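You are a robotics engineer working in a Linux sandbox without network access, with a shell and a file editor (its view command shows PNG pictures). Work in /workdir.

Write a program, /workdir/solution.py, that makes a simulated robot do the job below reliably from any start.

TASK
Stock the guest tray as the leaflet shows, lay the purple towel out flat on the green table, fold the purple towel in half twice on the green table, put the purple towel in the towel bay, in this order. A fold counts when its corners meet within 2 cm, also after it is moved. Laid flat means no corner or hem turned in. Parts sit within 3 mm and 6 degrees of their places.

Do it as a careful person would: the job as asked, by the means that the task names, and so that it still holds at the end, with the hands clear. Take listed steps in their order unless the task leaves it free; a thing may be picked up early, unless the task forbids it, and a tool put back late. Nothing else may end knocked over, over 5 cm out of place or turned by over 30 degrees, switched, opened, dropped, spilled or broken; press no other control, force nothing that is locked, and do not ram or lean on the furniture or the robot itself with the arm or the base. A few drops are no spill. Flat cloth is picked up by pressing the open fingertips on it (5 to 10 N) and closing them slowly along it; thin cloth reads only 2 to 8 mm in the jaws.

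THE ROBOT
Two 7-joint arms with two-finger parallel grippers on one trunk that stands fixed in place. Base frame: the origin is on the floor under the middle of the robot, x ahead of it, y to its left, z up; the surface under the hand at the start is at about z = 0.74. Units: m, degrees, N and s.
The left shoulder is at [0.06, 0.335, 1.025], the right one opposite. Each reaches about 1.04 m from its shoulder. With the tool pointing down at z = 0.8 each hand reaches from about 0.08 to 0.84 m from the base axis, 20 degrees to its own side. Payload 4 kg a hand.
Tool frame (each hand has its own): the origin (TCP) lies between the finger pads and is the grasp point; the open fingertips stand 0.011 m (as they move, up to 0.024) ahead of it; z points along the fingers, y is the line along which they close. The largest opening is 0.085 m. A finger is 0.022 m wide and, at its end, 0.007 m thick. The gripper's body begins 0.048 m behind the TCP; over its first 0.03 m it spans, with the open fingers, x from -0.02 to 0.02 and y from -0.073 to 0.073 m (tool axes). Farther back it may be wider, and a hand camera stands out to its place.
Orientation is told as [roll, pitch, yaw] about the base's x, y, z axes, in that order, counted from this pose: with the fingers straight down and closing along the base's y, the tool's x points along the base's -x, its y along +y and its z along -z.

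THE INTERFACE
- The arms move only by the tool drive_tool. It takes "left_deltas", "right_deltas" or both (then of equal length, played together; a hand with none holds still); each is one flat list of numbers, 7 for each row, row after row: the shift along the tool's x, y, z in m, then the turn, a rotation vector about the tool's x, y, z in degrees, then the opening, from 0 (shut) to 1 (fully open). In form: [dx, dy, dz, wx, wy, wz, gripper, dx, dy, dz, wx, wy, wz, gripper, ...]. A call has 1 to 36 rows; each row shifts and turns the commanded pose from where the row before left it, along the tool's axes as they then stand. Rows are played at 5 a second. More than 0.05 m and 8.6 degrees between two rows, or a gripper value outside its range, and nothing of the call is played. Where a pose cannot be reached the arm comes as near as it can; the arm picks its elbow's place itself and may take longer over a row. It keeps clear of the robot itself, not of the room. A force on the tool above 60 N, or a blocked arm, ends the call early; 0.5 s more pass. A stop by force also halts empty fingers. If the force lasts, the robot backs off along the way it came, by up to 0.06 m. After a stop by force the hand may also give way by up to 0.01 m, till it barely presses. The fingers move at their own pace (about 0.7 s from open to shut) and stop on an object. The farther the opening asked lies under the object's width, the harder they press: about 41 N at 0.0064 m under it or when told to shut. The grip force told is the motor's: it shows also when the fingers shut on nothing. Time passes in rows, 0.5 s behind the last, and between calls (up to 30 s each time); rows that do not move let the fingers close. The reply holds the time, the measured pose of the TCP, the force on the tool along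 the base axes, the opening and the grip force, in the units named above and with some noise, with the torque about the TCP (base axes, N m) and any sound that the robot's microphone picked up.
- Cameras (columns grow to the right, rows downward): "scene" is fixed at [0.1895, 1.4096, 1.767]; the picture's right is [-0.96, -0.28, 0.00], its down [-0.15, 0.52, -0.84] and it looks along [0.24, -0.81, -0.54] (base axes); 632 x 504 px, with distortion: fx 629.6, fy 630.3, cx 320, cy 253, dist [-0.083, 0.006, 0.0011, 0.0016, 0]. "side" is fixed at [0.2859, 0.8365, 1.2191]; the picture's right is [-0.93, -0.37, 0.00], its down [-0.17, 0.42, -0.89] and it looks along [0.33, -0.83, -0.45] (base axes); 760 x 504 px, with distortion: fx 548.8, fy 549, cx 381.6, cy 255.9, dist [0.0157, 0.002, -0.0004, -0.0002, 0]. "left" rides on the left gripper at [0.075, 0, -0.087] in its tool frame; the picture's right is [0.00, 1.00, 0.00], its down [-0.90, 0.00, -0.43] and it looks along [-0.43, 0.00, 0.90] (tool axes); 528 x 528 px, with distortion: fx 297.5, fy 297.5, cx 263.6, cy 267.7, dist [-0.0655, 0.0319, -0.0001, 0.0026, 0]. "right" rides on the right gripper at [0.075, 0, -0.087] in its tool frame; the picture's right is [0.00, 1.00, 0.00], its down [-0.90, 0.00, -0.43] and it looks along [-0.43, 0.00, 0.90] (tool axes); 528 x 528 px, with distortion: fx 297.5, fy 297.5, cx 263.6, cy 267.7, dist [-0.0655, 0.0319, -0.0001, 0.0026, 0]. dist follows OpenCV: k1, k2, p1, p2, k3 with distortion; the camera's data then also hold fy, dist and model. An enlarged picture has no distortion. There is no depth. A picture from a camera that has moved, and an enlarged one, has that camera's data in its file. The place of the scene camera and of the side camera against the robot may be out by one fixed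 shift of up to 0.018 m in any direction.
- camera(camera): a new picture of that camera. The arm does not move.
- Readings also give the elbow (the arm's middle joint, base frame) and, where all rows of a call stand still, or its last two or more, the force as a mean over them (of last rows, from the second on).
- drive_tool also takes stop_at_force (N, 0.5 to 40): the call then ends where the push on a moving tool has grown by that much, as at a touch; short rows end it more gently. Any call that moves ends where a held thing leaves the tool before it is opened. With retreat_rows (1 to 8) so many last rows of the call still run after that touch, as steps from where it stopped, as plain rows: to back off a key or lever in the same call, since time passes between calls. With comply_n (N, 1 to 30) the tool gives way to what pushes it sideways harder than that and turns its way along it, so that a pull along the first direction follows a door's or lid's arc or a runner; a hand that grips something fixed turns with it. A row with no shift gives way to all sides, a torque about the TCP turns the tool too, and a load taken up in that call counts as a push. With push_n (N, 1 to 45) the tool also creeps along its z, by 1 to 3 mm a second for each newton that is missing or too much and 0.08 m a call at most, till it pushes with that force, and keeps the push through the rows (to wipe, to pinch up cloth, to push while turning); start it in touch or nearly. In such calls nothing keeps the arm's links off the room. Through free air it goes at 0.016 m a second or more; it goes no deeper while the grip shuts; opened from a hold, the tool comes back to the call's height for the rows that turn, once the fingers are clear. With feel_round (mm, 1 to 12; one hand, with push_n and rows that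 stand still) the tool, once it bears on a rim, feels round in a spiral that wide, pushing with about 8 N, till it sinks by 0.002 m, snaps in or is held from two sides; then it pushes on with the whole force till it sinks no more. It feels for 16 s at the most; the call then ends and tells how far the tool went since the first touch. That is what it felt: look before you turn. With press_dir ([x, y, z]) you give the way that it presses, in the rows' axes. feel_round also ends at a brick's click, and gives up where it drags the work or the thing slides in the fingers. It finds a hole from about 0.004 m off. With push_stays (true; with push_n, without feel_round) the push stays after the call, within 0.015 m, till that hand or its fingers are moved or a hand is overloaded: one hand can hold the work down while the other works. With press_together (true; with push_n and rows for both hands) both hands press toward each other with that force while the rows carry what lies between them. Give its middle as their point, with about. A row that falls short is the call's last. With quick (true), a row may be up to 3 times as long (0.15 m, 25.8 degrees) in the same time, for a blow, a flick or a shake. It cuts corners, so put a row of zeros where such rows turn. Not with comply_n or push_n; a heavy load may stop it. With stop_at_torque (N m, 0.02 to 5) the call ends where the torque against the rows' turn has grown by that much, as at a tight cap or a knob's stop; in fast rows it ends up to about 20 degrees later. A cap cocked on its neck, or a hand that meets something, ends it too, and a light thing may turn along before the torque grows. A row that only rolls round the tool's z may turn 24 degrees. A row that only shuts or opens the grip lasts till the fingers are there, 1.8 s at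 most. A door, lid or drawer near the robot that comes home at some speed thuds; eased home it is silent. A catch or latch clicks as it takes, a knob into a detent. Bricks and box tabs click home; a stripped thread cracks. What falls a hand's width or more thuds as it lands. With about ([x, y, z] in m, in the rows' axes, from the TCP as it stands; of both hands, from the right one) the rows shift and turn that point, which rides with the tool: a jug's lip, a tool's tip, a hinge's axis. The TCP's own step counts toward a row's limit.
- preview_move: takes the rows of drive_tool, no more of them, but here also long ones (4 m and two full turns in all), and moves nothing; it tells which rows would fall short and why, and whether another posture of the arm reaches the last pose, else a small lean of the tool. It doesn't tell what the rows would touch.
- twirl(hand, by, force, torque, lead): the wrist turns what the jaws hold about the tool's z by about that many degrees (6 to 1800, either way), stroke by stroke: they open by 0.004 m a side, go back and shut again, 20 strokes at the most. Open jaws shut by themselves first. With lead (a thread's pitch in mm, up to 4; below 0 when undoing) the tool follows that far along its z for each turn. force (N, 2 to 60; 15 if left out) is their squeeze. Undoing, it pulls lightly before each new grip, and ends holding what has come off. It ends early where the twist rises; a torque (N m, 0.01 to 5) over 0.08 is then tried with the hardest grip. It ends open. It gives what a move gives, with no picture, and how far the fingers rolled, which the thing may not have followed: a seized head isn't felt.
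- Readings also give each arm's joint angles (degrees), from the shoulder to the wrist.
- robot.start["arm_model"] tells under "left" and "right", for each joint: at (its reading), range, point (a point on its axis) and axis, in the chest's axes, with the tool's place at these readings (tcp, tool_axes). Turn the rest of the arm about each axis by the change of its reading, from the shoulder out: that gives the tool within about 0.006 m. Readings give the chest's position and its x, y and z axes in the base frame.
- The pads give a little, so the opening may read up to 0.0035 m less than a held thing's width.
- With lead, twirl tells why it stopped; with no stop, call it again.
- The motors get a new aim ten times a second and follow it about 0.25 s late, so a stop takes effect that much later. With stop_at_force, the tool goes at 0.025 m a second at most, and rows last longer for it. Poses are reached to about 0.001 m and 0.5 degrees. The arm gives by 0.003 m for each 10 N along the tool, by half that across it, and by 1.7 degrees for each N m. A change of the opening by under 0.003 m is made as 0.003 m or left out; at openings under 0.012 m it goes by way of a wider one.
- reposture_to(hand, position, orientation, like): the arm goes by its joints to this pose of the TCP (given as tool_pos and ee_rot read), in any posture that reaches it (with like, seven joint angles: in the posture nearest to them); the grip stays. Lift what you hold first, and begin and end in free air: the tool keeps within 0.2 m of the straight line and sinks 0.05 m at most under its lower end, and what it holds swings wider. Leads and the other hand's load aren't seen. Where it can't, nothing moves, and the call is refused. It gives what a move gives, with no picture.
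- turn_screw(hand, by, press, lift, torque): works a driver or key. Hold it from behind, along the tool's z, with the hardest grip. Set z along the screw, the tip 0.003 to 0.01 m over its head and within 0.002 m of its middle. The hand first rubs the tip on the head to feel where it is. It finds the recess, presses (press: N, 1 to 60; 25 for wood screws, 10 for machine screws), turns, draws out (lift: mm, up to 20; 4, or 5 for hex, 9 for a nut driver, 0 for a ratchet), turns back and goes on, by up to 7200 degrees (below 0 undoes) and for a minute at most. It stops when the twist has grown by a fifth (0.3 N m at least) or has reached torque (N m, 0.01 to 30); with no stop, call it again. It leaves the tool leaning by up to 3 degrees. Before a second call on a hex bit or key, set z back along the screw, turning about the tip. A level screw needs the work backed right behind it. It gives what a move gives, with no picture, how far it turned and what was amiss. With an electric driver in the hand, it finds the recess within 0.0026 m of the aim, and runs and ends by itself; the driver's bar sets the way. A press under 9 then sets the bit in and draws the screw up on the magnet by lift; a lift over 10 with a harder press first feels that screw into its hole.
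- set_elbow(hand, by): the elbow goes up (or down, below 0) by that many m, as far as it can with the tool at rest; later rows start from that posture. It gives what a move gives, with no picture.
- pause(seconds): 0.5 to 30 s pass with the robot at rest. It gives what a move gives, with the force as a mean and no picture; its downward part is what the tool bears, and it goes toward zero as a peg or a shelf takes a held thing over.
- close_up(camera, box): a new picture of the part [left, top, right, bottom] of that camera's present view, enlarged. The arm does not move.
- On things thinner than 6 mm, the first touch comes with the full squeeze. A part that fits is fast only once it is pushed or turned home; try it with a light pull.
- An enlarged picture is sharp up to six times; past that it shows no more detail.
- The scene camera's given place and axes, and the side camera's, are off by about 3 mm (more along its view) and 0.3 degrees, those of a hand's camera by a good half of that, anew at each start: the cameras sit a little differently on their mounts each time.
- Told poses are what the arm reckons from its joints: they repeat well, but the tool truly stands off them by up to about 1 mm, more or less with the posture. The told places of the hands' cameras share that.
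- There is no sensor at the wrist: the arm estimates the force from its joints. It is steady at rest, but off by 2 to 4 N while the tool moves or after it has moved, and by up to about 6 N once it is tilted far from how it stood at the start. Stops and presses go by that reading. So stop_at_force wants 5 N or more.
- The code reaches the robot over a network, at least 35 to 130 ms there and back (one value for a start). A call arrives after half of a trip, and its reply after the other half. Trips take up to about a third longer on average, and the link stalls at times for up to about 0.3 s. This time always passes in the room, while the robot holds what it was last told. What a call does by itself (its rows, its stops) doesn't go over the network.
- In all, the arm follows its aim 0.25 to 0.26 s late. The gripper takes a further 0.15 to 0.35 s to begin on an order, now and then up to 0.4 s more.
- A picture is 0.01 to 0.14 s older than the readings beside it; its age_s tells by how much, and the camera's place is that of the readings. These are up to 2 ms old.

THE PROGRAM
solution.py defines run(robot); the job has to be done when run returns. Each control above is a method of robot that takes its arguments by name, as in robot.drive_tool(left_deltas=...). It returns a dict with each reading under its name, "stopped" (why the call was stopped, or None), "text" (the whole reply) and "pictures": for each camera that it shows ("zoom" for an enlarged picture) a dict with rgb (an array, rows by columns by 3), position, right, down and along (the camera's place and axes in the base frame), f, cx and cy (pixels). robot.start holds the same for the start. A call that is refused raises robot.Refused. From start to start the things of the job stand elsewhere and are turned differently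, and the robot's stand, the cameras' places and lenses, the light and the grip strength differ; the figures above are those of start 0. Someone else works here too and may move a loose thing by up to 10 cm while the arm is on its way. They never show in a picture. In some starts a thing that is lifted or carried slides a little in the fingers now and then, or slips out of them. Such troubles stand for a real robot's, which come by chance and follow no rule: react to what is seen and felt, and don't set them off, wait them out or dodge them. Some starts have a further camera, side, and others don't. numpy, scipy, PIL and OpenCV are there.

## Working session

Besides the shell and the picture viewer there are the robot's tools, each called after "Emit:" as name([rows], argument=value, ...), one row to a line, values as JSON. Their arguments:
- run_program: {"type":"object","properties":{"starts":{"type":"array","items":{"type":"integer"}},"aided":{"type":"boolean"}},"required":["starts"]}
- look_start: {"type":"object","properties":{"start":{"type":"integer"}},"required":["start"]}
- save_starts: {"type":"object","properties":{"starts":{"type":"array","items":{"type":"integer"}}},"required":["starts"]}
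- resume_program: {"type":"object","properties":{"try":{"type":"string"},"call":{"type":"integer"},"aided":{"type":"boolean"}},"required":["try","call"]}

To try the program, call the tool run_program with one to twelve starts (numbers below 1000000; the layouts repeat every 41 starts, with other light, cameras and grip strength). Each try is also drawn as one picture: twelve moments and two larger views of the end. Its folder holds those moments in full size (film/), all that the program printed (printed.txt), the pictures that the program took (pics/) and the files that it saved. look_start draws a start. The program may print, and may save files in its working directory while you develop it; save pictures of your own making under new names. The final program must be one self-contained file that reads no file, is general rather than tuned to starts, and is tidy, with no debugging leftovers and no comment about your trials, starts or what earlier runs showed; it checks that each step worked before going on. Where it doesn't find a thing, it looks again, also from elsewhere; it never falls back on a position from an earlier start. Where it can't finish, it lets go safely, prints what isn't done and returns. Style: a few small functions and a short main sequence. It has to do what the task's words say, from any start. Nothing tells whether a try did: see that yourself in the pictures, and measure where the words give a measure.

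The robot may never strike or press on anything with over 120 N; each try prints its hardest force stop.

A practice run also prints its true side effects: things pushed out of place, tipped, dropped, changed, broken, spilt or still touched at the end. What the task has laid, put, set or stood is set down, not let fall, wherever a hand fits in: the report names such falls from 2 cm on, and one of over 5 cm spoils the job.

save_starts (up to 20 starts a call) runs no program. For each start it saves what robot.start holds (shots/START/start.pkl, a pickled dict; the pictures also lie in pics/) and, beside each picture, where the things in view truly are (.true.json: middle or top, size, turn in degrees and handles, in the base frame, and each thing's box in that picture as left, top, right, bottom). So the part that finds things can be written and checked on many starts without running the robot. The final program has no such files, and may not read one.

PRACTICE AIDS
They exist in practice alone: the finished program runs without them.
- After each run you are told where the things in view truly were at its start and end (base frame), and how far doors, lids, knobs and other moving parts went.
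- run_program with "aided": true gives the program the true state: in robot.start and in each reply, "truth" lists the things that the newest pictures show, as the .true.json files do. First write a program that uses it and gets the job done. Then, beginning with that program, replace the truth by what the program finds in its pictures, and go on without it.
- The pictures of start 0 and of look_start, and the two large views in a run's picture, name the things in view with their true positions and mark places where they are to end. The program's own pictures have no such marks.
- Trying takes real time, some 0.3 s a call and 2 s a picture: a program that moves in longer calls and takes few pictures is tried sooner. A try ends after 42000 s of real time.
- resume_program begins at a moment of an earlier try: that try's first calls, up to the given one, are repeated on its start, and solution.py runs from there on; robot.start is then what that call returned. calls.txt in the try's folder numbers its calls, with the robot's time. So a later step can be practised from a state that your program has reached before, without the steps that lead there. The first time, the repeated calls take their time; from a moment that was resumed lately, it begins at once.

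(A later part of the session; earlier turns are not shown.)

View /workdir/view/a.png

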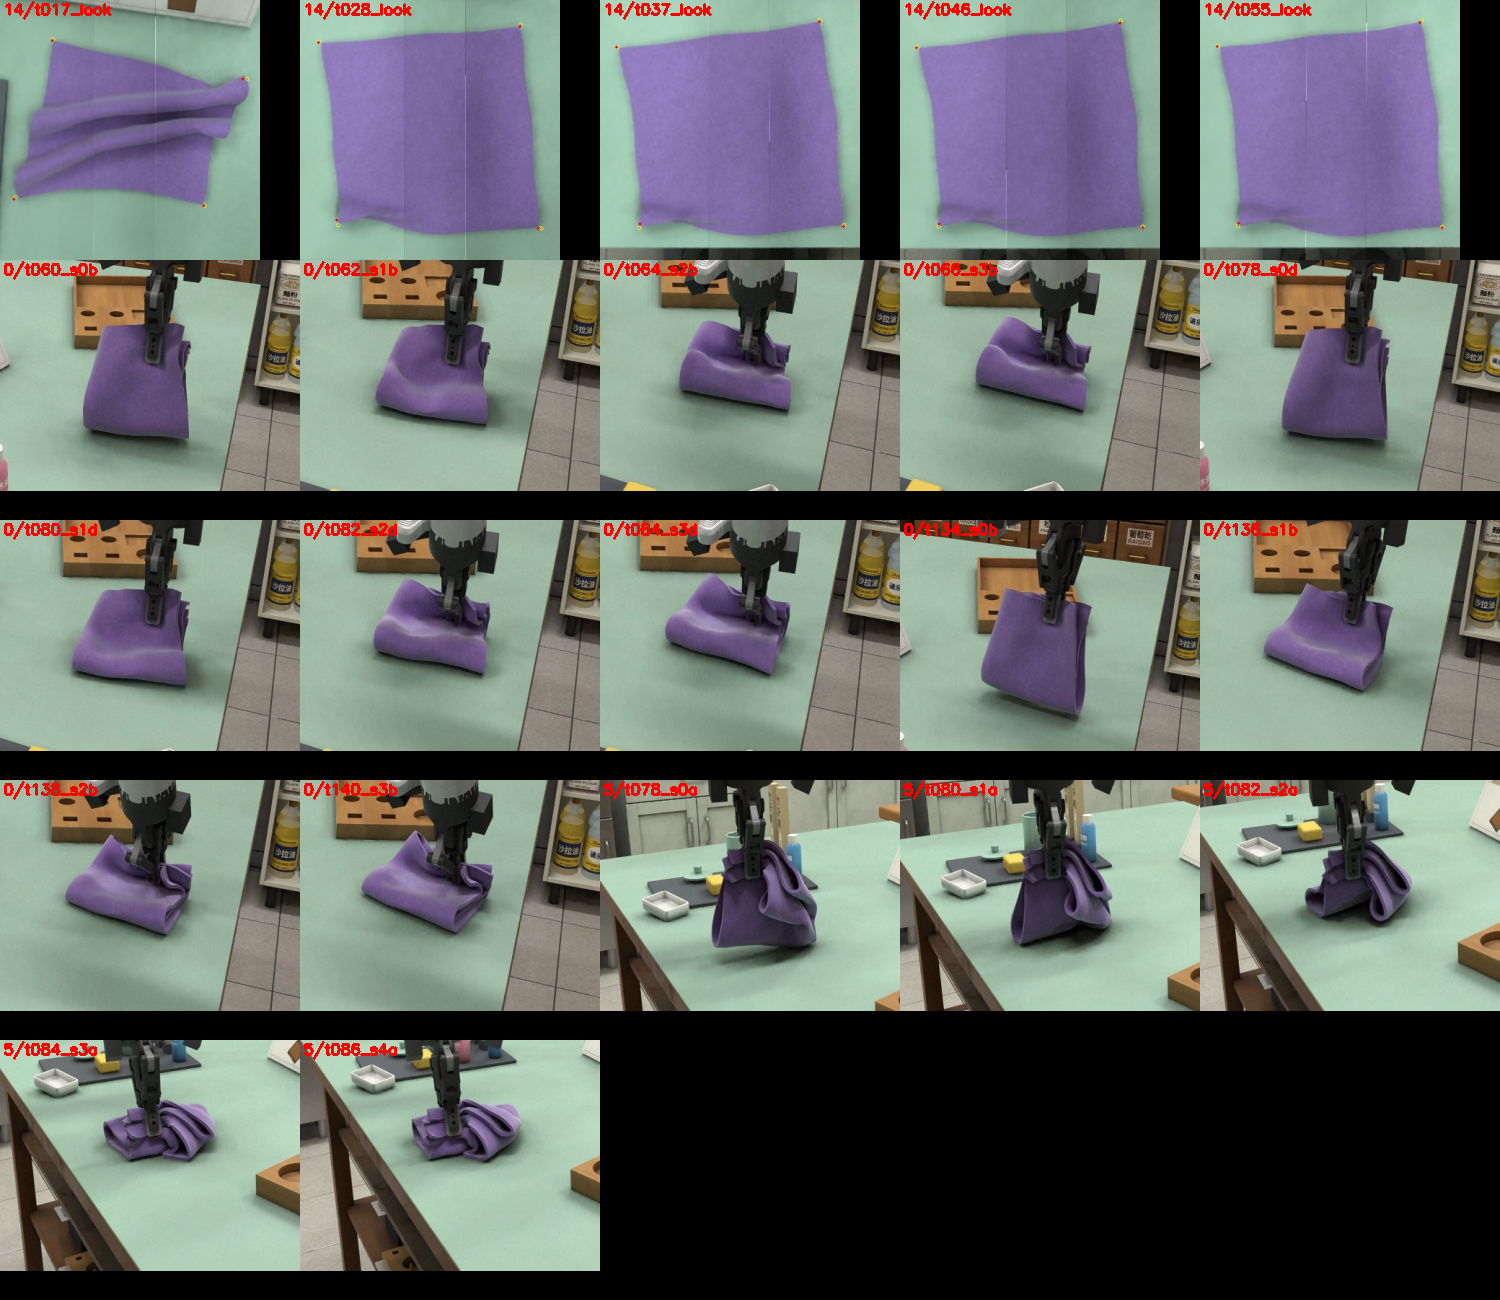

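```bash
cd /workdir && ls && cat src/h_towel.py
```

```text
build.sh
dev
final_044.py
final_056.py
pics
runs
shots
solution.py
src
src_034
src_035
src_036
src_037
src_040
src_041
src_042
src_044
src_050
src_052
src_056
start0
view

# ---------------------------------------------------------------- the towel

SIDE, LAYER = 0.317, 0.006
BITE = 0.05  # how far the jaws are open when they come down on an edge
OUTSIDE = 0.004  # how far outside an edge the outer finger comes down
FLAP = 0.045  # how far a pinched edge unrolls when it is let go
SKEWS = (0.016, 0.001)  # how far the left and the right corner are led to the right in the first fold
EXTRA_LEANS = sorted((max(along, -2 * along) + 3 * abs(across), along, across)
                     for along in range(-30, 41, 5) for across in range(-18, 19, 6))
# The last stations of the fingertips that lay the folded towel down: ahead, aside, height, and the hand's lean.
# Leaning back over the towel lifts the lowest corners, so that they fall with the others; the pull aside smooths it.
STRAIGHT = [(-0.03, 0, 0.045, 10), (0, 0, 0.025, 10)]
SMOOTHING = [(-0.03, 0.018, 0.045, 10), (-0.005, 0.018, 0.025, -25), (0, -0.005, 0.025, -25)]
PACKET = Shape([prism(175, 100, 0, 0, 120)], [], None, 180)  # the folded towel, hanging from the jaws


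@dataclass
class Outline:
    """The towel from above. Its corners run far left, near left, near right, far right."""
    corners: np.ndarray
    area: float
    rim: np.ndarray

    @property
    def middle(self):
        return self.corners.mean(0)

    @property
    def lengths(self):
        return np.linalg.norm(self.corners - np.roll(self.corners, -1, axis=0), axis=1)

    def ends(self, side):
        return self.corners[side % 4], self.corners[(side + 1) % 4]

    def outward(self, side):
        first, last = self.ends(side)
        return np.cross(unit(last - first), Z)

    def edge(self, point, outward):
        """How far out the towel reaches on a finger's breadth, along the line through a point."""
        near = self.rim[abs((self.rim - point) @ np.cross(Z, outward)) < 0.011]
        return point + outward * ((near - point) @ outward).max()

    def shown_in(self, view, height):
        """Whether the towel still ends here, as far as the view tells."""
        inward = 0.012 * unit(self.middle - self.rim)
        inside, outside = self.rim + Z * height + inward, self.rim + Z * height - inward
        purple = view.coloured(TOWEL_COLOUR)
        agree = (sample(purple, view.project(inside)) - sample(purple, view.project(outside)))[view.sees(inside) & view.sees(outside)]
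        note('shown', len(agree), round(float(agree.mean()), 2))  #dev
        return agree.sum() >= 0.6 * len(agree)

    def measures(self, depth, width, tolerance):
        """Whether it is a full rectangle of this size."""
        diagonals = np.linalg.norm(self.corners[:2] - self.corners[2:], axis=1)
        return (abs(self.lengths - (depth, width, depth, width)).max() < tolerance and np.ptp(diagonals) < 2 * tolerance
                and abs(self.area - depth * width) < tolerance * (depth + width))


LEFT, NEAR, RIGHT, FAR = range(4)


@dataclass
class Pinch:
    """One hand's hold on an edge of the towel: the outer finger comes down beside it, the inner one on it."""
    hand: Hand
    edge: np.ndarray
    outward: np.ndarray
    sense: int  # on which side the hand's camera is
    width: float
    layers: int = 1

    def tool(self, tips, outward=None, tilt=0):
        """The pose with the shut fingertips at this point."""
        outward = self.outward if outward is None else outward
        return backed(tool_pose(tips, heading(outward) + 90 * self.sense, np.cross(Z, outward) * tilt), tip_ahead(0))

    @property
    def flap(self):
        """How much of the towel comes into the jaws."""
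        return self.width - OUTSIDE

    def closing(self, width):
        """The pose at this opening with the inner finger on its spot and the outer one low over the table."""
        tilt = np.radians(5 * self.layers)
        tilt = min(tilt, 0.003 * self.layers / max(width, 0.001))
        inner = self.edge - self.outward * self.flap + Z * (0.0035 * self.layers)
        middle = inner + (self.outward * np.cos(tilt) - Z * np.sin(tilt)) * width / 2
        return backed(self.tool(middle, tilt=np.degrees(tilt)), tip_ahead(width) - tip_ahead(0))

    @property
    def start(self):
        return self.closing(self.width)


def sharpened(corner, neighbours, rim):
    """Where the two edges meet that run from a rounded corner toward its neighbours."""
    normals, offsets = [], []
    for neighbour in neighbours:
        along = unit(neighbour - corner)
        ahead, aside = (rim - corner) @ along, (rim - corner) @ (-along[1], along[0])
        near = rim[(0.008 < ahead) & (ahead < 0.045) & (abs(aside) < 0.007)]
        if len(near) < 10:
            return corner
        normals.append(np.linalg.svd(near - near.mean(0))[2][1])
        offsets.append(normals[-1] @ near.mean(0))
    meeting = np.linalg.lstsq(normals, offsets, rcond=None)[0]
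    return meeting if distance(meeting, corner) < 0.008 else corner


def trace(scene, views, height):
    """The outline, in these views, of the towel with its edges at this height."""
    steps = np.arange(-0.3, 0.3, 0.001)
    points = GRID[scene.towel].mean(0) + steps[:, None, None] * X + steps[:, None] * Y + height * Z
    patch = largest(overhead(views, [view.coloured(TOWEL_COLOUR) for view in views], points) > 0.6)
    if patch.sum() < 5000:
        raise Trouble('the towel is not to be seen')
    patch = ndimage.binary_fill_holes(patch)
    rim = points[ndimage.binary_dilation(patch) & ~patch][:, :2]
    hull = cv2.approxPolyDP(cv2.convexHull(np.float32(rim)), 0.001, True)[:, 0]
    rough = np.array(max(itertools.combinations(hull, 4), key=lambda four: cv2.contourArea(np.array(four))), float)
    rough = np.roll(rough, -rough.sum(1).argmax(), axis=0)
    corners = [sharpened(rough[i], rough[[i - 1, i - 3]], rim) for i in range(4)]
    return Outline(np.insert(corners, 2, TABLE, axis=1), patch.sum() * 1e-6, np.insert(rim, 2, TABLE, axis=1))


def look_at_towel(scene, layers):
    """Look down on the towel with both cameras."""
    for _ in range(2):
        if not scene.towel.any():
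            raise Trouble('the towel is not to be seen')
        middle = GRID[scene.towel].mean(0)
        for hand in scene.arms.hands:
            over = tool_pose(flat(middle) + (0, 0.145 * hand.side, 1.06), 90 * hand.side)
            travel(scene, hand, within_reach(hand, over), JAWS)
        scene.arms.play()
        views = [scene.look(hand) for hand in scene.arms.hands]
        scene.map_table(views)
        if scene.towel.any() and distance(GRID[scene.towel].mean(0), middle) < 0.06:
            break
    outline = trace(scene, views, LAYER * layers)
    tnote('look', outline, views)  #dev
    return outline


def together(goals, stride=0.02):
    """Queue straight moves that the hands begin and end together."""
    rows = max(len(hand.path(hand.aim, hand.yaw, goal, stride)[0]) for hand, goal in goals.items())
    for hand, goal in goals.items():
        hand.go(goal, rows=rows)


def take(scene, pinches, outline=None):
    """Press the open fingertips down, and draw the outer finger in while the inner one holds still."""
    for pinch in pinches:
        travel(scene, pinch.hand, backed(pinch.start, 0.06), pinch.width)
    scene.arms.play()
    for pinch in pinches:
        pinch.hand.arrive()
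    if outline and not outline.shown_in(scene.look(pinch.hand), LAYER * pinch.layers):
        raise Trouble('the towel is no longer where it was')
    together({pinch.hand: moved(pinch.start, 0.002 * Z) for pinch in pinches})
    scene.arms.play()
    for pinch in pinches:
        widths = pinch.width * np.clip(np.arange(13, -4, -1) / 11, 0, 1)
        offset = pinch.hand.aim @ inverse(pinch.start)
        for leading, width in zip(widths[1:], widths):
            pinch.hand.step(offset @ pinch.closing((leading + width) / 2), width)
    scene.arms.play(push_n=7)
    tnote('pinched', [(p.hand.name, p.hand.reading('width'), 'G%.1f' % p.hand.reading('grip_force'), p.hand.reading('force'), np.round(p.hand.aim[:3, 3], 4), round((p.edge - place(p.hand.aim, 0.024 * Z)) @ p.outward, 4), p.hand.reading('joint angles')) for p in pinches])  #dev
    if not all(min(0.0026 * pinch.layers, 0.008) < pinch.hand.reading('width') < 0.012 + 0.003 * pinch.layers for pinch in pinches):
        raise Trouble('the fingers missed the towel')


def let_go(scene, hands, *strokes):
    """Open the jaws in strokes, each a shift of the hands and an opening, and rise."""
    for hand in hands:
        for shift, width in strokes:
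            start, opening = hand.aim, max(hand.opening, hand.reading('width'))
            for part in (1 / 4, 2 / 4, 3 / 4, 1, 1):
                hand.step(within_reach(hand, moved(start, shift * part)), opening + (width - opening) * part)
        for rise, stride in ((0.03, 0.01), (0.05, 0.025)):
            hand.go(within_reach(hand, moved(hand.aim, rise * Z)), stride=stride)
    scene.arms.play()
    tnote('let go')  #dev


def unroll(scene, hands, onward):
    """Let go of an edge that has been turned over: it is curled up in the jaws, and has to unroll onward."""
    let_go(scene, hands, (-0.018 * onward, 0.043), (0.045 * onward + 0.004 * Z, 0.06))


def hem_pinches(scene, outline, side, insets, width):
    """Both hands' holds on the near or far hem, so far from its left and right end."""
    ends = sorted(outline.ends(side), key=lambda corner: -corner[1])
    along, outward = unit(ends[0] - ends[1]), outline.outward(side)
    return [Pinch(hand, outline.edge(end - along * inset * hand.side, outward), outward, hand.side * int(np.sign(outward[0])), width)
            for hand, end, inset in zip(scene.arms.hands, ends, insets)]


def flat_spot(scene):
    """The pose of the square of table where the spread towel has most room and both hands reach it."""
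    free = scene.table
    for thing in (scene.tray, scene.board, scene.leaflet):
        free = free & ~thing.covers(GRID)
    room = np.minimum(ndimage.distance_transform_edt(free) * CELL, 0.035)
    room += 0.1 * np.minimum(ndimage.distance_transform_edt(~scene.tray.covers(GRID)) * CELL, 0.1)
    middles, best = GRID[::2, ::2].reshape(-1, 3), (-np.inf, None)
    square = np.array([turn(Z, yaw) @ (0.5, at, 0) for yaw in range(0, 360, 90) for at in np.arange(-0.5, 0.5, 0.1)]) * SIDE
    for yaw in range(-20, 21, 5):
        worth = on_grid(room, middles[:, None] + square @ turn(Z, yaw).T).min(1) - 1e-4 * abs(yaw) - 0.02 * middles[:, 0]
        for hand in scene.arms.hands:
            far, near = (np.linalg.norm(flat(middles + turn(Z, yaw) @ (ahead, 0.13 * hand.side, 0) - hand.shoulder), axis=1)
                         for ahead in (0.14, -0.12))
            worth -= np.maximum(far - 0.7, 0) + np.maximum(0.29 - near, 0)
        best = max(best, (worth.max(), pose(middles[worth.argmax()], turn(Z, yaw))), key=by_score)
    note('flat spot', round(best[0], 4), show(best[1]))  #dev
    return best[1]


def draw_out(scene, outline, side, lift):
    """Take the near or far hem with both hands and draw the towel out over the table, if need be after lifting it clear."""
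    spot, insets = flat_spot(scene), (0.02, 0.02) if lift else (0.06, 0.016)
    pinches = hem_pinches(scene, outline, side, insets, BITE if lift else 0.047)
    take(scene, pinches)
    span = min(distance(pinches[0].edge, pinches[1].edge) + 0.01, SIDE - sum(insets) - 0.004)
    outward, hanging = spot[:3, 0] * (1 if side == FAR else -1), SIDE - BITE

    def carry(onward, height, stride):
        middle = spot[:3, 3] + outward * (onward - SIDE / 2) + spot[:3, 1] * (insets[1] - insets[0]) / 2 + Z * height
        tools = [pinch.tool(middle + spot[:3, 1] * pinch.hand.side * span / 2, outward, 90 * max(height - 0.03, 0))
                 for pinch in pinches]
        together({pinch.hand: within_reach(pinch.hand, tool) for pinch, tool in zip(pinches, tools)}, stride)

    together({pinch.hand: moved(pinch.hand.aim, 0.02 * Z) for pinch in pinches}, 0.01)
    if lift:
        carry(SIDE / 2 + (outline.middle - spot[:3, 3]) @ outward, hanging + 0.03, 0.025)
        carry(-0.015, hanging + 0.03, 0.025)
        carry(-0.015, hanging + 0.01, 0.025)
        carry(hanging - 0.025, 0.03, 0.02)
    carry(hanging, 0.03, 0.012)
    carry(hanging, 0.015, 0.012)
    scene.arms.play()
    tnote('laid')  #dev
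    let_go(scene, scene.arms.hands, (0 * Z, 0.05))


def lay_flat(scene):
    """Draw the towel out till it lies flat, and tell its outline. A pleat left at one hem falls out when the other is taken."""
    for attempt, side in enumerate((NEAR, NEAR, FAR, NEAR, FAR, None)):
        outline = look_at_towel(scene, 1)
        if outline.measures(SIDE, SIDE, 0.018):
            return outline
        if side:
            draw_out(scene, outline, side, lift=attempt > 0)
    raise Trouble('the towel does not lie flat')


def turn_over(scene, pinches, targets, height):
    """Carry the pinched edge in an arc, till the fingertips stand over the targets at this height."""
    starts = [place(pinch.hand.aim, tip_ahead(0) * Z) for pinch in pinches]
    for angle in np.linspace(0, np.pi, 17)[1:]:
        part, rise = (1 - np.cos(angle)) / 2, Z * (0.105 * np.sin(angle) + height)
        together({pinch.hand: pinch.tool(start + ((target - start) * part + rise) * angle / np.pi)
                  for pinch, start, target in zip(pinches, starts, targets)}, 0.04)
    scene.arms.play()
    tnote('turned')  #dev


def fold_toward(scene):
    """The first fold, once the towel lies flat: both hands lay the far hem on the near one.

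    The upper layer goes a little to the right, since it gains on the lower one in the second fold.
    """
    outline = lay_flat(scene)
    scene.hem = outline.ends(NEAR)
    pinches = hem_pinches(scene, outline, FAR, (0.016, 0.016), BITE)
    take(scene, pinches, outline)
    onward = outline.outward(NEAR)
    right = np.cross(Z, onward)
    targets = [corner - onward * FLAP + right * (0.016 * hand.side + skew)
               for hand, corner, skew in zip(scene.arms.hands, outline.ends(NEAR), SKEWS)]
    turn_over(scene, pinches, targets, 0.022)
    unroll(scene, scene.arms.hands, onward)


def ease(obstacles, pinch, tools):
    """How well a hand gets to these poses: clear of everything, and well within its reach."""
    points = hand_points(round(1000 * pinch.width))
    gap = min(min(obstacles.gaps(place(tool, points))[1:], default=1) for tool in tools)
    _, spans, _, _, windings = zip(*map(pinch.hand.posture, tools))
    strain = 0.1 * max(max(spans) - 0.66, 0) + 1e-4 * max(np.abs(windings).max() - 120, 0)
    return min(gap, 0.02) - strain - sum(not pinch.hand.reaches(tool) for tool in tools)


def near_corners(outline, hem):
    """Where the near corners of the folded strip lie, going by its outline and by where the lower hem lay before."""
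    if max(np.linalg.norm(outline.rim - corner, axis=1).min() for corner in hem) > 0.018:
        hem = outline.ends(NEAR)
    leftward = unit(hem[0] - hem[1])
    onward = np.cross(Z, leftward)
    for corner, outward in zip(hem, (leftward, -leftward)):
        overhang = (outline.edge(corner - 0.025 * outward, onward) - corner) @ onward
        yield outline.edge(corner - 0.022 * onward, outward) + onward * (0.022 + min(overhang, overhang / 2))


def fold_across(scene):
    """The second fold: one hand lays the left end on the right one, so that the near corners meet."""
    outline = look_at_towel(scene, 2)
    if not outline.measures(SIDE / 2, SIDE, 0.04):
        raise Trouble('the towel is not folded in half')
    left, right = near_corners(outline, scene.hem)
    outward = unit(left - right)
    onward = np.cross(Z, outward)
    edge = outline.edge(left - onward * 0.067, outward)
    target = edge - outward * ((2 * edge - left - right) @ outward - FLAP + 0.008) - onward * 0.002
    options = [Pinch(hand, edge, outward, sense, BITE, 2) for hand in scene.arms.hands for sense in (1, -1)]
    obstacles = Obstacles(scene)
    pinch = max(options, key=lambda option: ease(obstacles, option, [option.start, option.tool(target + 0.03 * Z)]))
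    note('AIM', mm([left, right, edge, target]), pinch.hand.name, pinch.sense)  #dev
    park(scene, pinch.hand.other)
    take(scene, [pinch], outline)
    turn_over(scene, [pinch], [target], 0.034)
    unroll(scene, [pinch.hand], -outward)


def laying(pinch, outline, tips, outward, ending):
    """The poses that lay the hanging towel down till the fingertips are over a point, and what their leans cost."""
    hanging = (pinch.edge - outline.edge(pinch.edge, -pinch.outward)) @ pinch.outward - pinch.flap
    stations = [(-hanging, ending[0][1], hanging + clearance, 10) for clearance in (0.05, 0.02)] + ending
    sideways, yaw, way, cost = np.cross(Z, outward), heading(outward) + 90 * pinch.sense, [], 0
    for ahead, aside, height, lean in stations:
        at = tips + outward * ahead + sideways * aside + Z * height
        for awkwardness, along, across in EXTRA_LEANS:
            tool = backed(tool_pose(at, yaw, (lean + along) * sideways + across * outward), tip_ahead(0))
            if pinch.hand.reaches(tool):
                break
        way.append(tool)
        cost += (5 if lean < 0 else 1) * awkwardness
    return way, cost


def plan_stowing(scene, outline):
    """The best hold on the folded towel's open end, the way it then points in the bay, and the poses that lay it there."""
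    hand, obstacles = scene.arms.right, Obstacles(scene)
    outward = unit(np.mean(outline.ends(RIGHT), axis=0) - np.mean(outline.ends(LEFT), axis=0))
    edge = outline.edge(outline.middle + 0.024 * outline.outward(NEAR), outward)
    options = []
    for sense, quarter in itertools.product((1, -1), range(4)):
        pinch = Pinch(hand, edge, outward, sense, 0.064, 4)
        tips = (edge - outward * (pinch.flap - 0.003) - outline.middle) @ turn(Z, heading(outward))
        laid = scene.bay @ pose(rotation=turn(Z, 90 * quarter))
        way, leaning = laying(pinch, outline, place(laid, tips), laid[:3, 0], SMOOTHING)
        turning = abs(hand.unwound(way[0]) - hand.unwound(pinch.start))
        options.append((ease(obstacles, pinch, [pinch.start, *way]) - 2e-5 * turning - 5e-5 * leaning, pinch, laid[:3, 0], way))
    note('stow options', [round(float(o[0]), 4) for o in options], [np.int32(yaw_and_lean(t)[1] @ pose(rotation=turn(Z, heading(max(options, key=by_score)[2])))[:3, :2]).tolist() for t in max(options, key=by_score)[3]])  #dev
    return max(options, key=by_score)[1:]


def lies_in_bay(scene):
    """Look down on the bay, find the tray again, and tell whether the towel lies within the bay's walls."""
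    hand, middle = scene.arms.right, scene.bay[:3, 3]
    travel(scene, hand, within_reach(hand, tool_pose(middle + 0.28 * Z, heading(middle - hand.shoulder))), JAWS).arrive()
    view = scene.look(hand)
    sight_tray(scene, view, BAY)
    if sample(view.coloured(TOWEL_COLOUR), view.project(place(scene.bay, loop(150, 150, 40, 15)))).mean() < 0.3:
        return False
    scene.map_table([view])
    outline = trace(scene, [view], 0.02)
    tnote('stowed', outline, [view])  #dev
    note('in bay', mm(place(inverse(scene.bay), outline.rim).min(0)), mm(place(inverse(scene.bay), outline.rim).max(0)))  #dev
    if abs(place(inverse(scene.bay), outline.rim)).max() > 0.106:
        raise Trouble('the towel lies over the wall of the bay')
    return True


def stow(scene):
    """Take the folded towel by its open end, which keeps the layers together, and lay it into the bay spine first."""
    hand = scene.arms.right
    if VAR.get('plan'): trial(scene)  #dev
    if lies_in_bay(scene):
        return
    outline = look_at_towel(scene, 4)
    if not outline.measures(SIDE / 2, SIDE / 2, 0.035):
        raise Trouble('the towel is not folded in half twice')
    pinch, onward, way = plan_stowing(scene, outline)
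    park(scene, hand.other)
    take(scene, [pinch], outline)
    for tool in laying(pinch, outline, pinch.edge - pinch.outward * pinch.flap, pinch.outward, STRAIGHT)[0][::-1]:
        hand.go(tool, stride=0.018)
    hand.play()
    tnote('lifted')  #dev
    hand.load, hand.held, scene.towel = Thing('towel', PACKET), np.eye(4), np.zeros_like(scene.towel)
    travel(scene, hand, way[0]).play()
    tnote('over')  #dev
    for tool in way[1:]:
        hand.go(tool, stride=0.015)
    hand.play()
    tnote('in', (hand.reading('width'), hand.reading('grip_force'), hand.reading('force')))  #dev
    hand.load = None
    let_go(scene, [hand], ((0.032 - hand.reading('width') / 2) * onward + 0.005 * Z, 0.06))
    note('bay', show(scene.bay), 'outward', np.round(onward, 2))  #dev
    if not lies_in_bay(scene):
        raise Trouble('the towel has not reached the bay')
```

```bash
cd /workdir && cat src/z_main.py src/y_var.py src/y_dev.py; cat dev/mkvar.py dev/mkres.py dev/r57.py; cat build.sh
```

```text
# ---------------------------------------------------------------- the job

def free_hand(scene, hand):
    """Set down whatever the hand holds, and draw the open jaws back."""
    with suppress(Trouble):
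        hand.resume()
        hand.arrive()
    for _ in range(2):
        if hand.holds() and isinstance(hand.load, Part):
            with suppress(Trouble):
                put_aside(scene, hand)
                hand.play()
    if hand.holds():
        hand.shift(Z * (TABLE - hand.aim[2, 3]), stride=0.004).play(stop_at_force=6)
    if hand.load:
        hand.load.frame, hand.load.lost, hand.load.fell_at = None, True, hand.aim[:3, 3]
        hand.load = None
    if hand.aim[2, 3] < 1:
        hand.grip(max(hand.reading('width') + PUT_ROOM, 0.025))
        hand.go(within_reach(hand, backed(hand.aim, 0.05)), stride=0.02).play()


def free_hands(scene):
    for hand in scene.arms.hands:
        with suppress(Trouble):
            free_hand(scene, hand)


def persist(scene, attempts, step, *arguments):
    """Do a step; after trouble, free the hands, look at everything afresh and try again."""
    for attempt in range(attempts):
        try:
            if attempt:
                free_hands(scene)
                scene.survey(scene.tour())
                dump(scene)  #dev
            return step(scene, *arguments)
        except (Trouble, ValueError) as trouble:
            note('Trouble:', repr(trouble) if isinstance(trouble, Trouble) else traceback.format_exc())  #dev
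            print(f'Trouble: {trouble}')
    raise Trouble('too many attempts')


def run(robot):
    scene = Scene(Arms(robot))
    watch(scene)  #dev
    steps = [(f'seat the {part.name}', 12, stock, part) for part in scene.parts]
    steps += [('lay the towel flat and fold it', 4, fold_toward), ('fold the towel again', 4, fold_across),
              ('put the towel in the bay', 4, stow)]
    if DEV['only']: steps = [step for step in steps if any(word in step[0] for word in DEV['only'])]  #dev
    steps = [(step[0], min(step[1], DEV['attempts']), *step[2:]) for step in steps]  #dev
    try:
        scene.settle_in()
        dump(scene)  #dev
        while steps:
            persist(scene, *steps[0][1:])
            steps.pop(0)
    except (Trouble, ValueError) as trouble:
        print(f'Stopped ({trouble}). Not done: ' + '; '.join(step[0] for step in steps))
    free_hands(scene)
    for hand in scene.arms.hands:
        with suppress(Trouble):
            park(scene, hand)
    note('end')  #dev
DEV.update({'only': ('towel',), 'film': ('laid',), 'slips': 0, 'flip': False, 'faults': 0, 'goon': False, 'attempts': 2})  #dev
VAR = {}  #dev
def choose(scene):  #dev
    per, keys = {}, {}  #dev
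    here = [*scene.arms.latest['left_tool_pos'], *scene.arms.latest['right_tool_pos']]  #dev
    if per: s = min(keys, key=lambda s: distance(keys[s], here)); VAR.update(per[s]); note('VAR', per[s])  #dev
import time, pickle, traceback  #dev
DEV = {'n': 0, 't0': time.time(), 'scene': None, 'last': {}}  #dev
def show(T):  #dev
    return '%s yaw %.1f tilt %.1f' % (np.round(T[:3, 3] * 1000, 1), heading(T[:3, 0]), angle_between(T[:3, 2], Z))  #dev
def note(*a):  #dev
    s = DEV['scene']  #dev
    if s: print('[%d %.0f %.0f]' % (DEV['n'], s.arms.latest['clock'], time.time() - DEV['t0']), *a, file=open('log.txt', 'a'), flush=True)  #dev
def watch(scene):  #dev
    DEV['rng'] = np.random.default_rng(int(abs(sum(scene.arms.latest['left_tool_pos'])) * 1e4)); DEV['scene'] = scene; call = scene.arms.call  #dev
    choose(scene)  #dev
    def spy(control, **k):  #dev
        DEV['n'] += 1; r = call(control, **k)  #dev
        if control == 'camera': DEV['shot'] = r['pictures'][k['camera']]  #dev
        for t in r.get('truth') or []:  #dev
            if 'centre' in t:  #dev
                old = DEV['last'].setdefault(t['name'], []); held = [h.load.name for h in scene.arms.hands if h.load]  #dev
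                if old and min(distance(o, t['centre']) for o in old) > 0.01 and not held and DEV['n'] > 3 and 'towel' not in t['name']: note('TRUTH moved', t['name'], t['centre'], t.get('yaw'), t.get('tilt'))  #dev
                old.append(t['centre'])  #dev
                if 'lid' in t['name'] and t.get('tilt', 0) > 100: DEV['flipped'] = True  #dev
        DEV['truth'] = r.get('truth') or DEV.get('truth'); DEV['all'] = (DEV.get('all', []) + [(DEV['n'], r.get('truth'))] * (control == 'camera'))[-6:]  #dev
        return r  #dev
    scene.arms.call = spy  #dev
def truly(scene, part, frame):  #dev
    m = place(frame, part.shape.middle); ts = [t for t in DEV.get('truth') or [] if 'centre' in t and 'size' in t and abs(t['size'][0] - part.shape.size[0]) < 0.0016 and abs(t['size'][2] - part.shape.size[2]) < 0.002]  #dev
    if not ts: return ''  #dev
    t = min(ts, key=lambda t: distance(m, t['centre'])); return 'TRUE err %s yaw %s tilt %s z %s' % (np.round((m - t['centre']) * 1000, 1), t['yaw'], t['tilt'], t['centre'][2])  #dev
def keep(view, name, items):  #dev
    s = DEV['scene']  #dev
    pickle.dump(dict(truth=DEV.get('truth'), widths={h.name: h.reading('width') for h in s.arms.hands}, rgb=np.uint8(np.clip(view.rgb * 200, 0, 255)), position=view.position, matrix=view.matrix, free=np.packbits(view.free), items=[([k for k, v in globals().items() if v is a][0], b) for a, b in items], held={h.name: h.held for h in s.arms.hands}, tools={h.name: h.measured() for h in s.arms.hands}), open('v%03d_%s.pkl' % (DEV['n'], name.replace(' ', '')), 'wb'))  #dev
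def rel(F, E, axes):  #dev
    return '%s r%s' % (np.round((F[:3, 3] - E[:3, 3]) @ axes * 1000, 1), np.round(rotvec(F[:3, :3] @ E[:3, :3].T) @ axes, 1))  #dev
def dump(scene):  #dev
    pickle.dump(dict(all=DEV.get('all'), latest={k: v for k, v in scene.arms.latest.items() if k != 'pictures'}, things=[(t.name, t.frame, t.lost, getattr(t, 'seated', None)) for t in [scene.tray, scene.board, scene.leaflet, *scene.parts]], holders=[t.frame for t in scene.holders], maps=[np.packbits(m > 0) for m in (scene.table, scene.bare, scene.towel)], mounts={h.name: m for h, m in scene.mounts.items()}, balances={h.name: m for h, m in scene.balances.items()}), open('s%03d.pkl' % DEV['n'], 'wb'))  #dev
def tnote(tag, what=None, views=None):  #dev
    s = DEV['scene']  #dev
    if not s: return  #dev
    if DEV['film'] and not views and (DEV['film'] is True or tag in DEV['film']):  #dev
        p = s.arms.robot.start['pictures']; cam = 'side' if 'side' in p else 'scene'; p = p[cam]  #dev
        low = min(s.arms.hands, key=lambda h: h.aim[2, 3]).aim[:3, 3]; c = np.array([p['right'], p['down'], p['along']]) @ (low - (0, 0, 0.04) - p['position'])  #dev
        u, v, h = p['f'] * c[0] / c[2] + p['cx'], p['f'] * c[1] / c[2] + p['cy'], p['f'] * 0.15 / c[2]; H, W = p['rgb'].shape[:2]  #dev
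        with suppress(Trouble): cv2.imwrite('t%03d_%s.jpg' % (DEV['n'], tag.replace(' ', '')), cv2.resize(s.arms.call('close_up', camera=cam, box=[int(max(0, u - 1.3 * h)), int(max(0, v - h)), int(min(W, u + 1.3 * h)), int(min(H, v + h))])['pictures']['zoom']['rgb'][..., 2::-1], (416, 320), interpolation=cv2.INTER_AREA))  #dev
    if not views and tag in DEV.get('own', ()):  #dev
        h = min(s.arms.hands, key=lambda h: h.aim[2, 3]); cv2.imwrite('t%03d_%s.jpg' % (DEV['n'], tag.replace(' ', '')), s.arms.call('camera', camera=h.name)['pictures'][h.name]['rgb'][:440, :, 2::-1])  #dev
    t = [t for t in DEV.get('truth') or [] if t['name'] == 'purple towel' and 'own_corners' in t]  #dev
    note('TOWEL', tag, *([np.int32(np.round(what.corners[:, :2] * 1000)).tolist(), np.int32(what.lengths * 1000), round(what.area, 4)] if views else [what or '']))  #dev
    if t: note('   true', np.int32(np.round(np.array(t[0]['own_corners']) * 1000)).tolist(), t[0]['lies_open'], t[0]['top_z'])  #dev
    if views: pickle.dump(dict(true=t and t[0]['own_corners'], towel=GRID[s.towel].mean(0), views=[(np.uint8(np.clip(v.rgb * 200, 0, 255)), v.position, v.matrix, np.packbits(v.free)) for v in views]), open('w%03d.pkl' % DEV['n'], 'wb'))  #dev
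    if views:  #dev
        c = what.middle; g = c + np.arange(0.2, -0.2, -0.001)[:, None, None] * X + np.arange(0.2, -0.2, -0.001)[:, None] * Y + 0.01 * Z  #dev
        im = np.uint8(np.clip(overhead(views, [v.rgb * v.free[..., None] for v in views], g[..., None, :].repeat(1, 2)[:, :, 0]) if 0 else sum(sample(v.rgb * v.free[..., None], v.project(g)) for v in views) / np.maximum(sum(v.sees(g) * 1.0 for v in views), 1)[..., None], 0, 1) * 255).copy()  #dev
        px = lambda q: (int(200 - (q[1] - c[1]) * 1000), int(200 - (q[0] - c[0]) * 1000))  #dev
        for q in what.corners: cv2.circle(im, px(q), 3, (255, 255, 0), 1)  #dev
        for q in (t[0]['own_corners'] if t else []): cv2.circle(im, px(q), 2, (255, 0, 0), -1)  #dev
        cv2.imwrite('t%03d_%s.jpg' % (DEV['n'], tag), im[..., ::-1])  #dev
def fault(part):  #dev
    if part.shape in (DISH, LID) and DEV['rng'].random() < DEV['faults'] and not DEV.get(part.name): DEV[part.name] = 1; note('INJECT fault', part.name); return True  #dev
def inject(arms, options):  #dev
    for hand in arms.hands:  #dev
        if DEV.get('fresh') and isinstance(hand.load, Part) and hand.rows:  #dev
            DEV['fresh'] = False; k = int(DEV['rng'].integers(5, 15)); n = DEV.setdefault('slips ' + hand.load.name, [0])  #dev
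            if DEV.get('flip') and hand.load.shape is LID and n[0] < 4 and not DEV.get('flipped') and len(hand.rows) > k + 1 and DEV['rng'].random() < 0.7:  #dev
                n[0] += 1; k = int(DEV['rng'].integers(4, len(hand.rows) - 1)); g = hand.rows[k][6]; rows = hand.rows[:k] + [[0, 0, -0.02, 0, 0, 0, g]] * 2 + [[0, 0, 0, 0, 8.5, 0, g]] * 9 + [[0, 0, 0, 0, 0, 0, 0.9]] * 4 + [[0, 0, 0, 0, -8.5, 0, 0.9]] * 9; hand.opening = 0.9 * JAWS  #dev
                for i in range(0, len(rows), 36): arms.call('drive_tool', **{hand.name + '_deltas': [float(v) for r in rows[i:i + 36] for v in r]})  #dev
                hand.resume(); note('INJECT flip', hand.name, 'row', k, show(hand.aim @ hand.held)); raise Trouble('injected slip')  #dev
            if DEV['rng'].random() < DEV['slips'] and len(hand.rows) > k + 1 and n[0] < 2:  #dev
                n[0] += 1; rows = hand.rows[:k] + [r[:6] + [min(1, r[6] + 0.15)] for r in hand.rows[k:k + 2]]; hand.opening = rows[-1][6] * JAWS  #dev
                arms.call('drive_tool', **{hand.name + '_deltas': [float(v) for r in rows for v in r]}); hand.resume()  #dev
                note('INJECT slip', hand.load.name, 'row', k, show(hand.aim @ hand.held)); raise Trouble('injected slip')  #dev
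def mm(a): return np.int32(np.round(np.array(a) * 1000)).tolist()  #dev
# mkvar.py 'DEV args' 'base dict' start:'dict args' ...  -> src/y_var.py, then builds
import sys,pickle,os
def mk(dev,base,per):
    keys={s:[round(float(v),4) for v in (lambda d:[*d['left_tool_pos'],*d['right_tool_pos']])(pickle.load(open(f'/workdir/shots/{s}/start.pkl','rb')))] for s in per}
    open('/workdir/src/y_var.py','w').write(f'''DEV.update({dev!r})  #dev
VAR = {base!r}  #dev
def choose(scene):  #dev
    per, keys = {per!r}, {keys!r}  #dev
    here = [*scene.arms.latest['left_tool_pos'], *scene.arms.latest['right_tool_pos']]  #dev
    if per: s = min(keys, key=lambda s: distance(keys[s], here)); VAR.update(per[s]); note('VAR', per[s])  #dev
''')
    os.system('/workdir/build.sh')
TOWEL=dict(only=('towel',), film=(), slips=0, flip=False, faults=0, goon=False, attempts=2)
BASE=dict(inset=0.06,more=0.007,back=0.001,height=0.02,tilt=0,offset=0.01,bite=0.078,shut=0,open=0.06,lead=0.002,skews=(0.018,-0.003))
# solution.py for resume_program: restores a dumped scene and runs a body
import pickle,base64,glob,zlib
from mkvar import *
def res(run,body,var,dev={}):
    mk(dict(TOWEL,**dev),var,{})
    s=pickle.load(open(sorted(glob.glob(f'/workdir/runs/{run}/s0*.pkl'))[0],'rb')); s.pop('all'); s.pop('latest')
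    blob=base64.b64encode(zlib.compress(pickle.dumps(s))).decode()
    open('/workdir/solution.py','a').write('''
import base64,zlib
def run(robot):
    d=pickle.loads(zlib.decompress(base64.b64decode(%r)))
    arms=Arms.__new__(Arms); arms.robot=robot; arms.latest=robot.start if 'left_tool_pos' in robot.start else robot.pause(seconds=0.5)
    arms.left,arms.right=arms.hands=Hand(arms,'left',1),Hand(arms,'right',-1)
    scene=sc=Scene(arms); watch(sc)
    if DEV['film']:
        try: robot.start['pictures']=robot.camera(camera='side')['pictures']
        except robot.Refused: robot.start['pictures']=robot.camera(camera='scene')['pictures']
    for t,(n,F,lost,seated) in zip([sc.tray,sc.board,sc.leaflet,*sc.parts],d['things']):
        t.frame,t.lost=F,lost
        if seated is not None: t.seated=seated
    sc.holders=[Thing('holder',HOLDER,F) for F in d['holders']]
    N=GRID.shape[0]*GRID.shape[1]; sc.table,sc.bare,sc.towel=[np.unpackbits(m)[:N].reshape(GRID.shape[:2])>0 for m in d['maps']]
    sc.mounts={h:d['mounts'][h.name] for h in sc.arms.hands}; sc.balances={h:d['balances'][h.name] for h in sc.arms.hands}
    sc.towel=away_from(arms.right.aim[:3,3]/2+arms.left.aim[:3,3]/2)<0.08
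    %s
''' % (blob,body))
from mkres import *
import sys
run,onward,kind=sys.argv[1],sys.argv[2],sys.argv[3]
body=f'''hand=sc.arms.right; onward=unit(np.array([{onward},0])); hand.opening=0; kind={kind!r}
    tips=place(hand.aim, 0.024*Z); floor=0.745; rot=hand.aim[:3,:3].copy(); note('tips', mm(tips), show(hand.aim))
    tnote('in')
    def stroke(shift,width):
        start, opening = hand.aim, max(hand.opening, hand.reading('width'))
        for part in (1 / 4, 2 / 4, 3 / 4, 1, 1): hand.step(moved(start, shift * part), opening + (width - opening) * part)
    def rise():
        for up, stride in ((0.03, 0.01), (0.05, 0.025)): hand.go(moved(hand.aim, up * Z), stride=stride)
        hand.play()
    first=(0.032 - hand.reading('width') / 2) * onward + 0.005 * Z
    if kind=='base':
        stroke(first,0.06); hand.play(); tnote('open',hand.reading('force')); rise(); tnote('risen')
        at=lambda ahead,h: backed(pose(flat(tips)+onward*ahead+Z*(floor+h),rot),0.024)
        for h in (0.032,0.026):
            hand.go(at(-0.05,0.08),0.0).go(at(-0.05,h),stride=0.015).go(at(0.055,h),stride=0.015).play(); tnote('skim',hand.reading('force')); rise(); tnote('risen')
    if kind=='slide':
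        stroke(first,0.06); hand.shift(0.05*onward+0.006*Z,stride=0.012); hand.play(); tnote('open',hand.reading('force')); rise(); tnote('risen')
    if kind=='look':
        p=robot.start['pictures']; cam=list(p)[0]; p=p[cam]
        def zoom(tag):
            c = np.array([p['right'], p['down'], p['along']]) @ (tips - onward*0.03 - p['position']); u, v, h = p['f'] * c[0] / c[2] + p['cx'], p['f'] * c[1] / c[2] + p['cy'], p['f'] * 0.07 / c[2]
            cv2.imwrite('z%03d_%s.jpg' % (DEV['n'], tag), robot.close_up(camera=cam, box=[int(u - 1.8 * h), int(v - h), int(u + 1.8 * h), int(v + h)])['pictures']['zoom']['rgb'][..., 2::-1])
        zoom('in'); start=hand.aim; DEV['film']=(); DEV['own']=()
        for part in (.15,.3,.5,.75,1):
            hand.step(moved(start, first*part), 0.0116+0.0484*part); hand.play(); zoom('open'); tnote('open',hand.reading('force'))
        rise(); zoom('risen'); tnote('risen')
'''
res(run,body,{},dict(film=True,own=('in','open','risen')))
#!/bin/bash
# dev build: all sources; "./build.sh final" strips the dev lines and files
cd /workdir
if [ "$1" = final ]; then cat $(ls src/*.py | grep -v '/y_') | grep -v '#dev$' > solution.py; else cat src/*.py > solution.py; fi
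python3 -c "import solution" && wc -l solution.py
```

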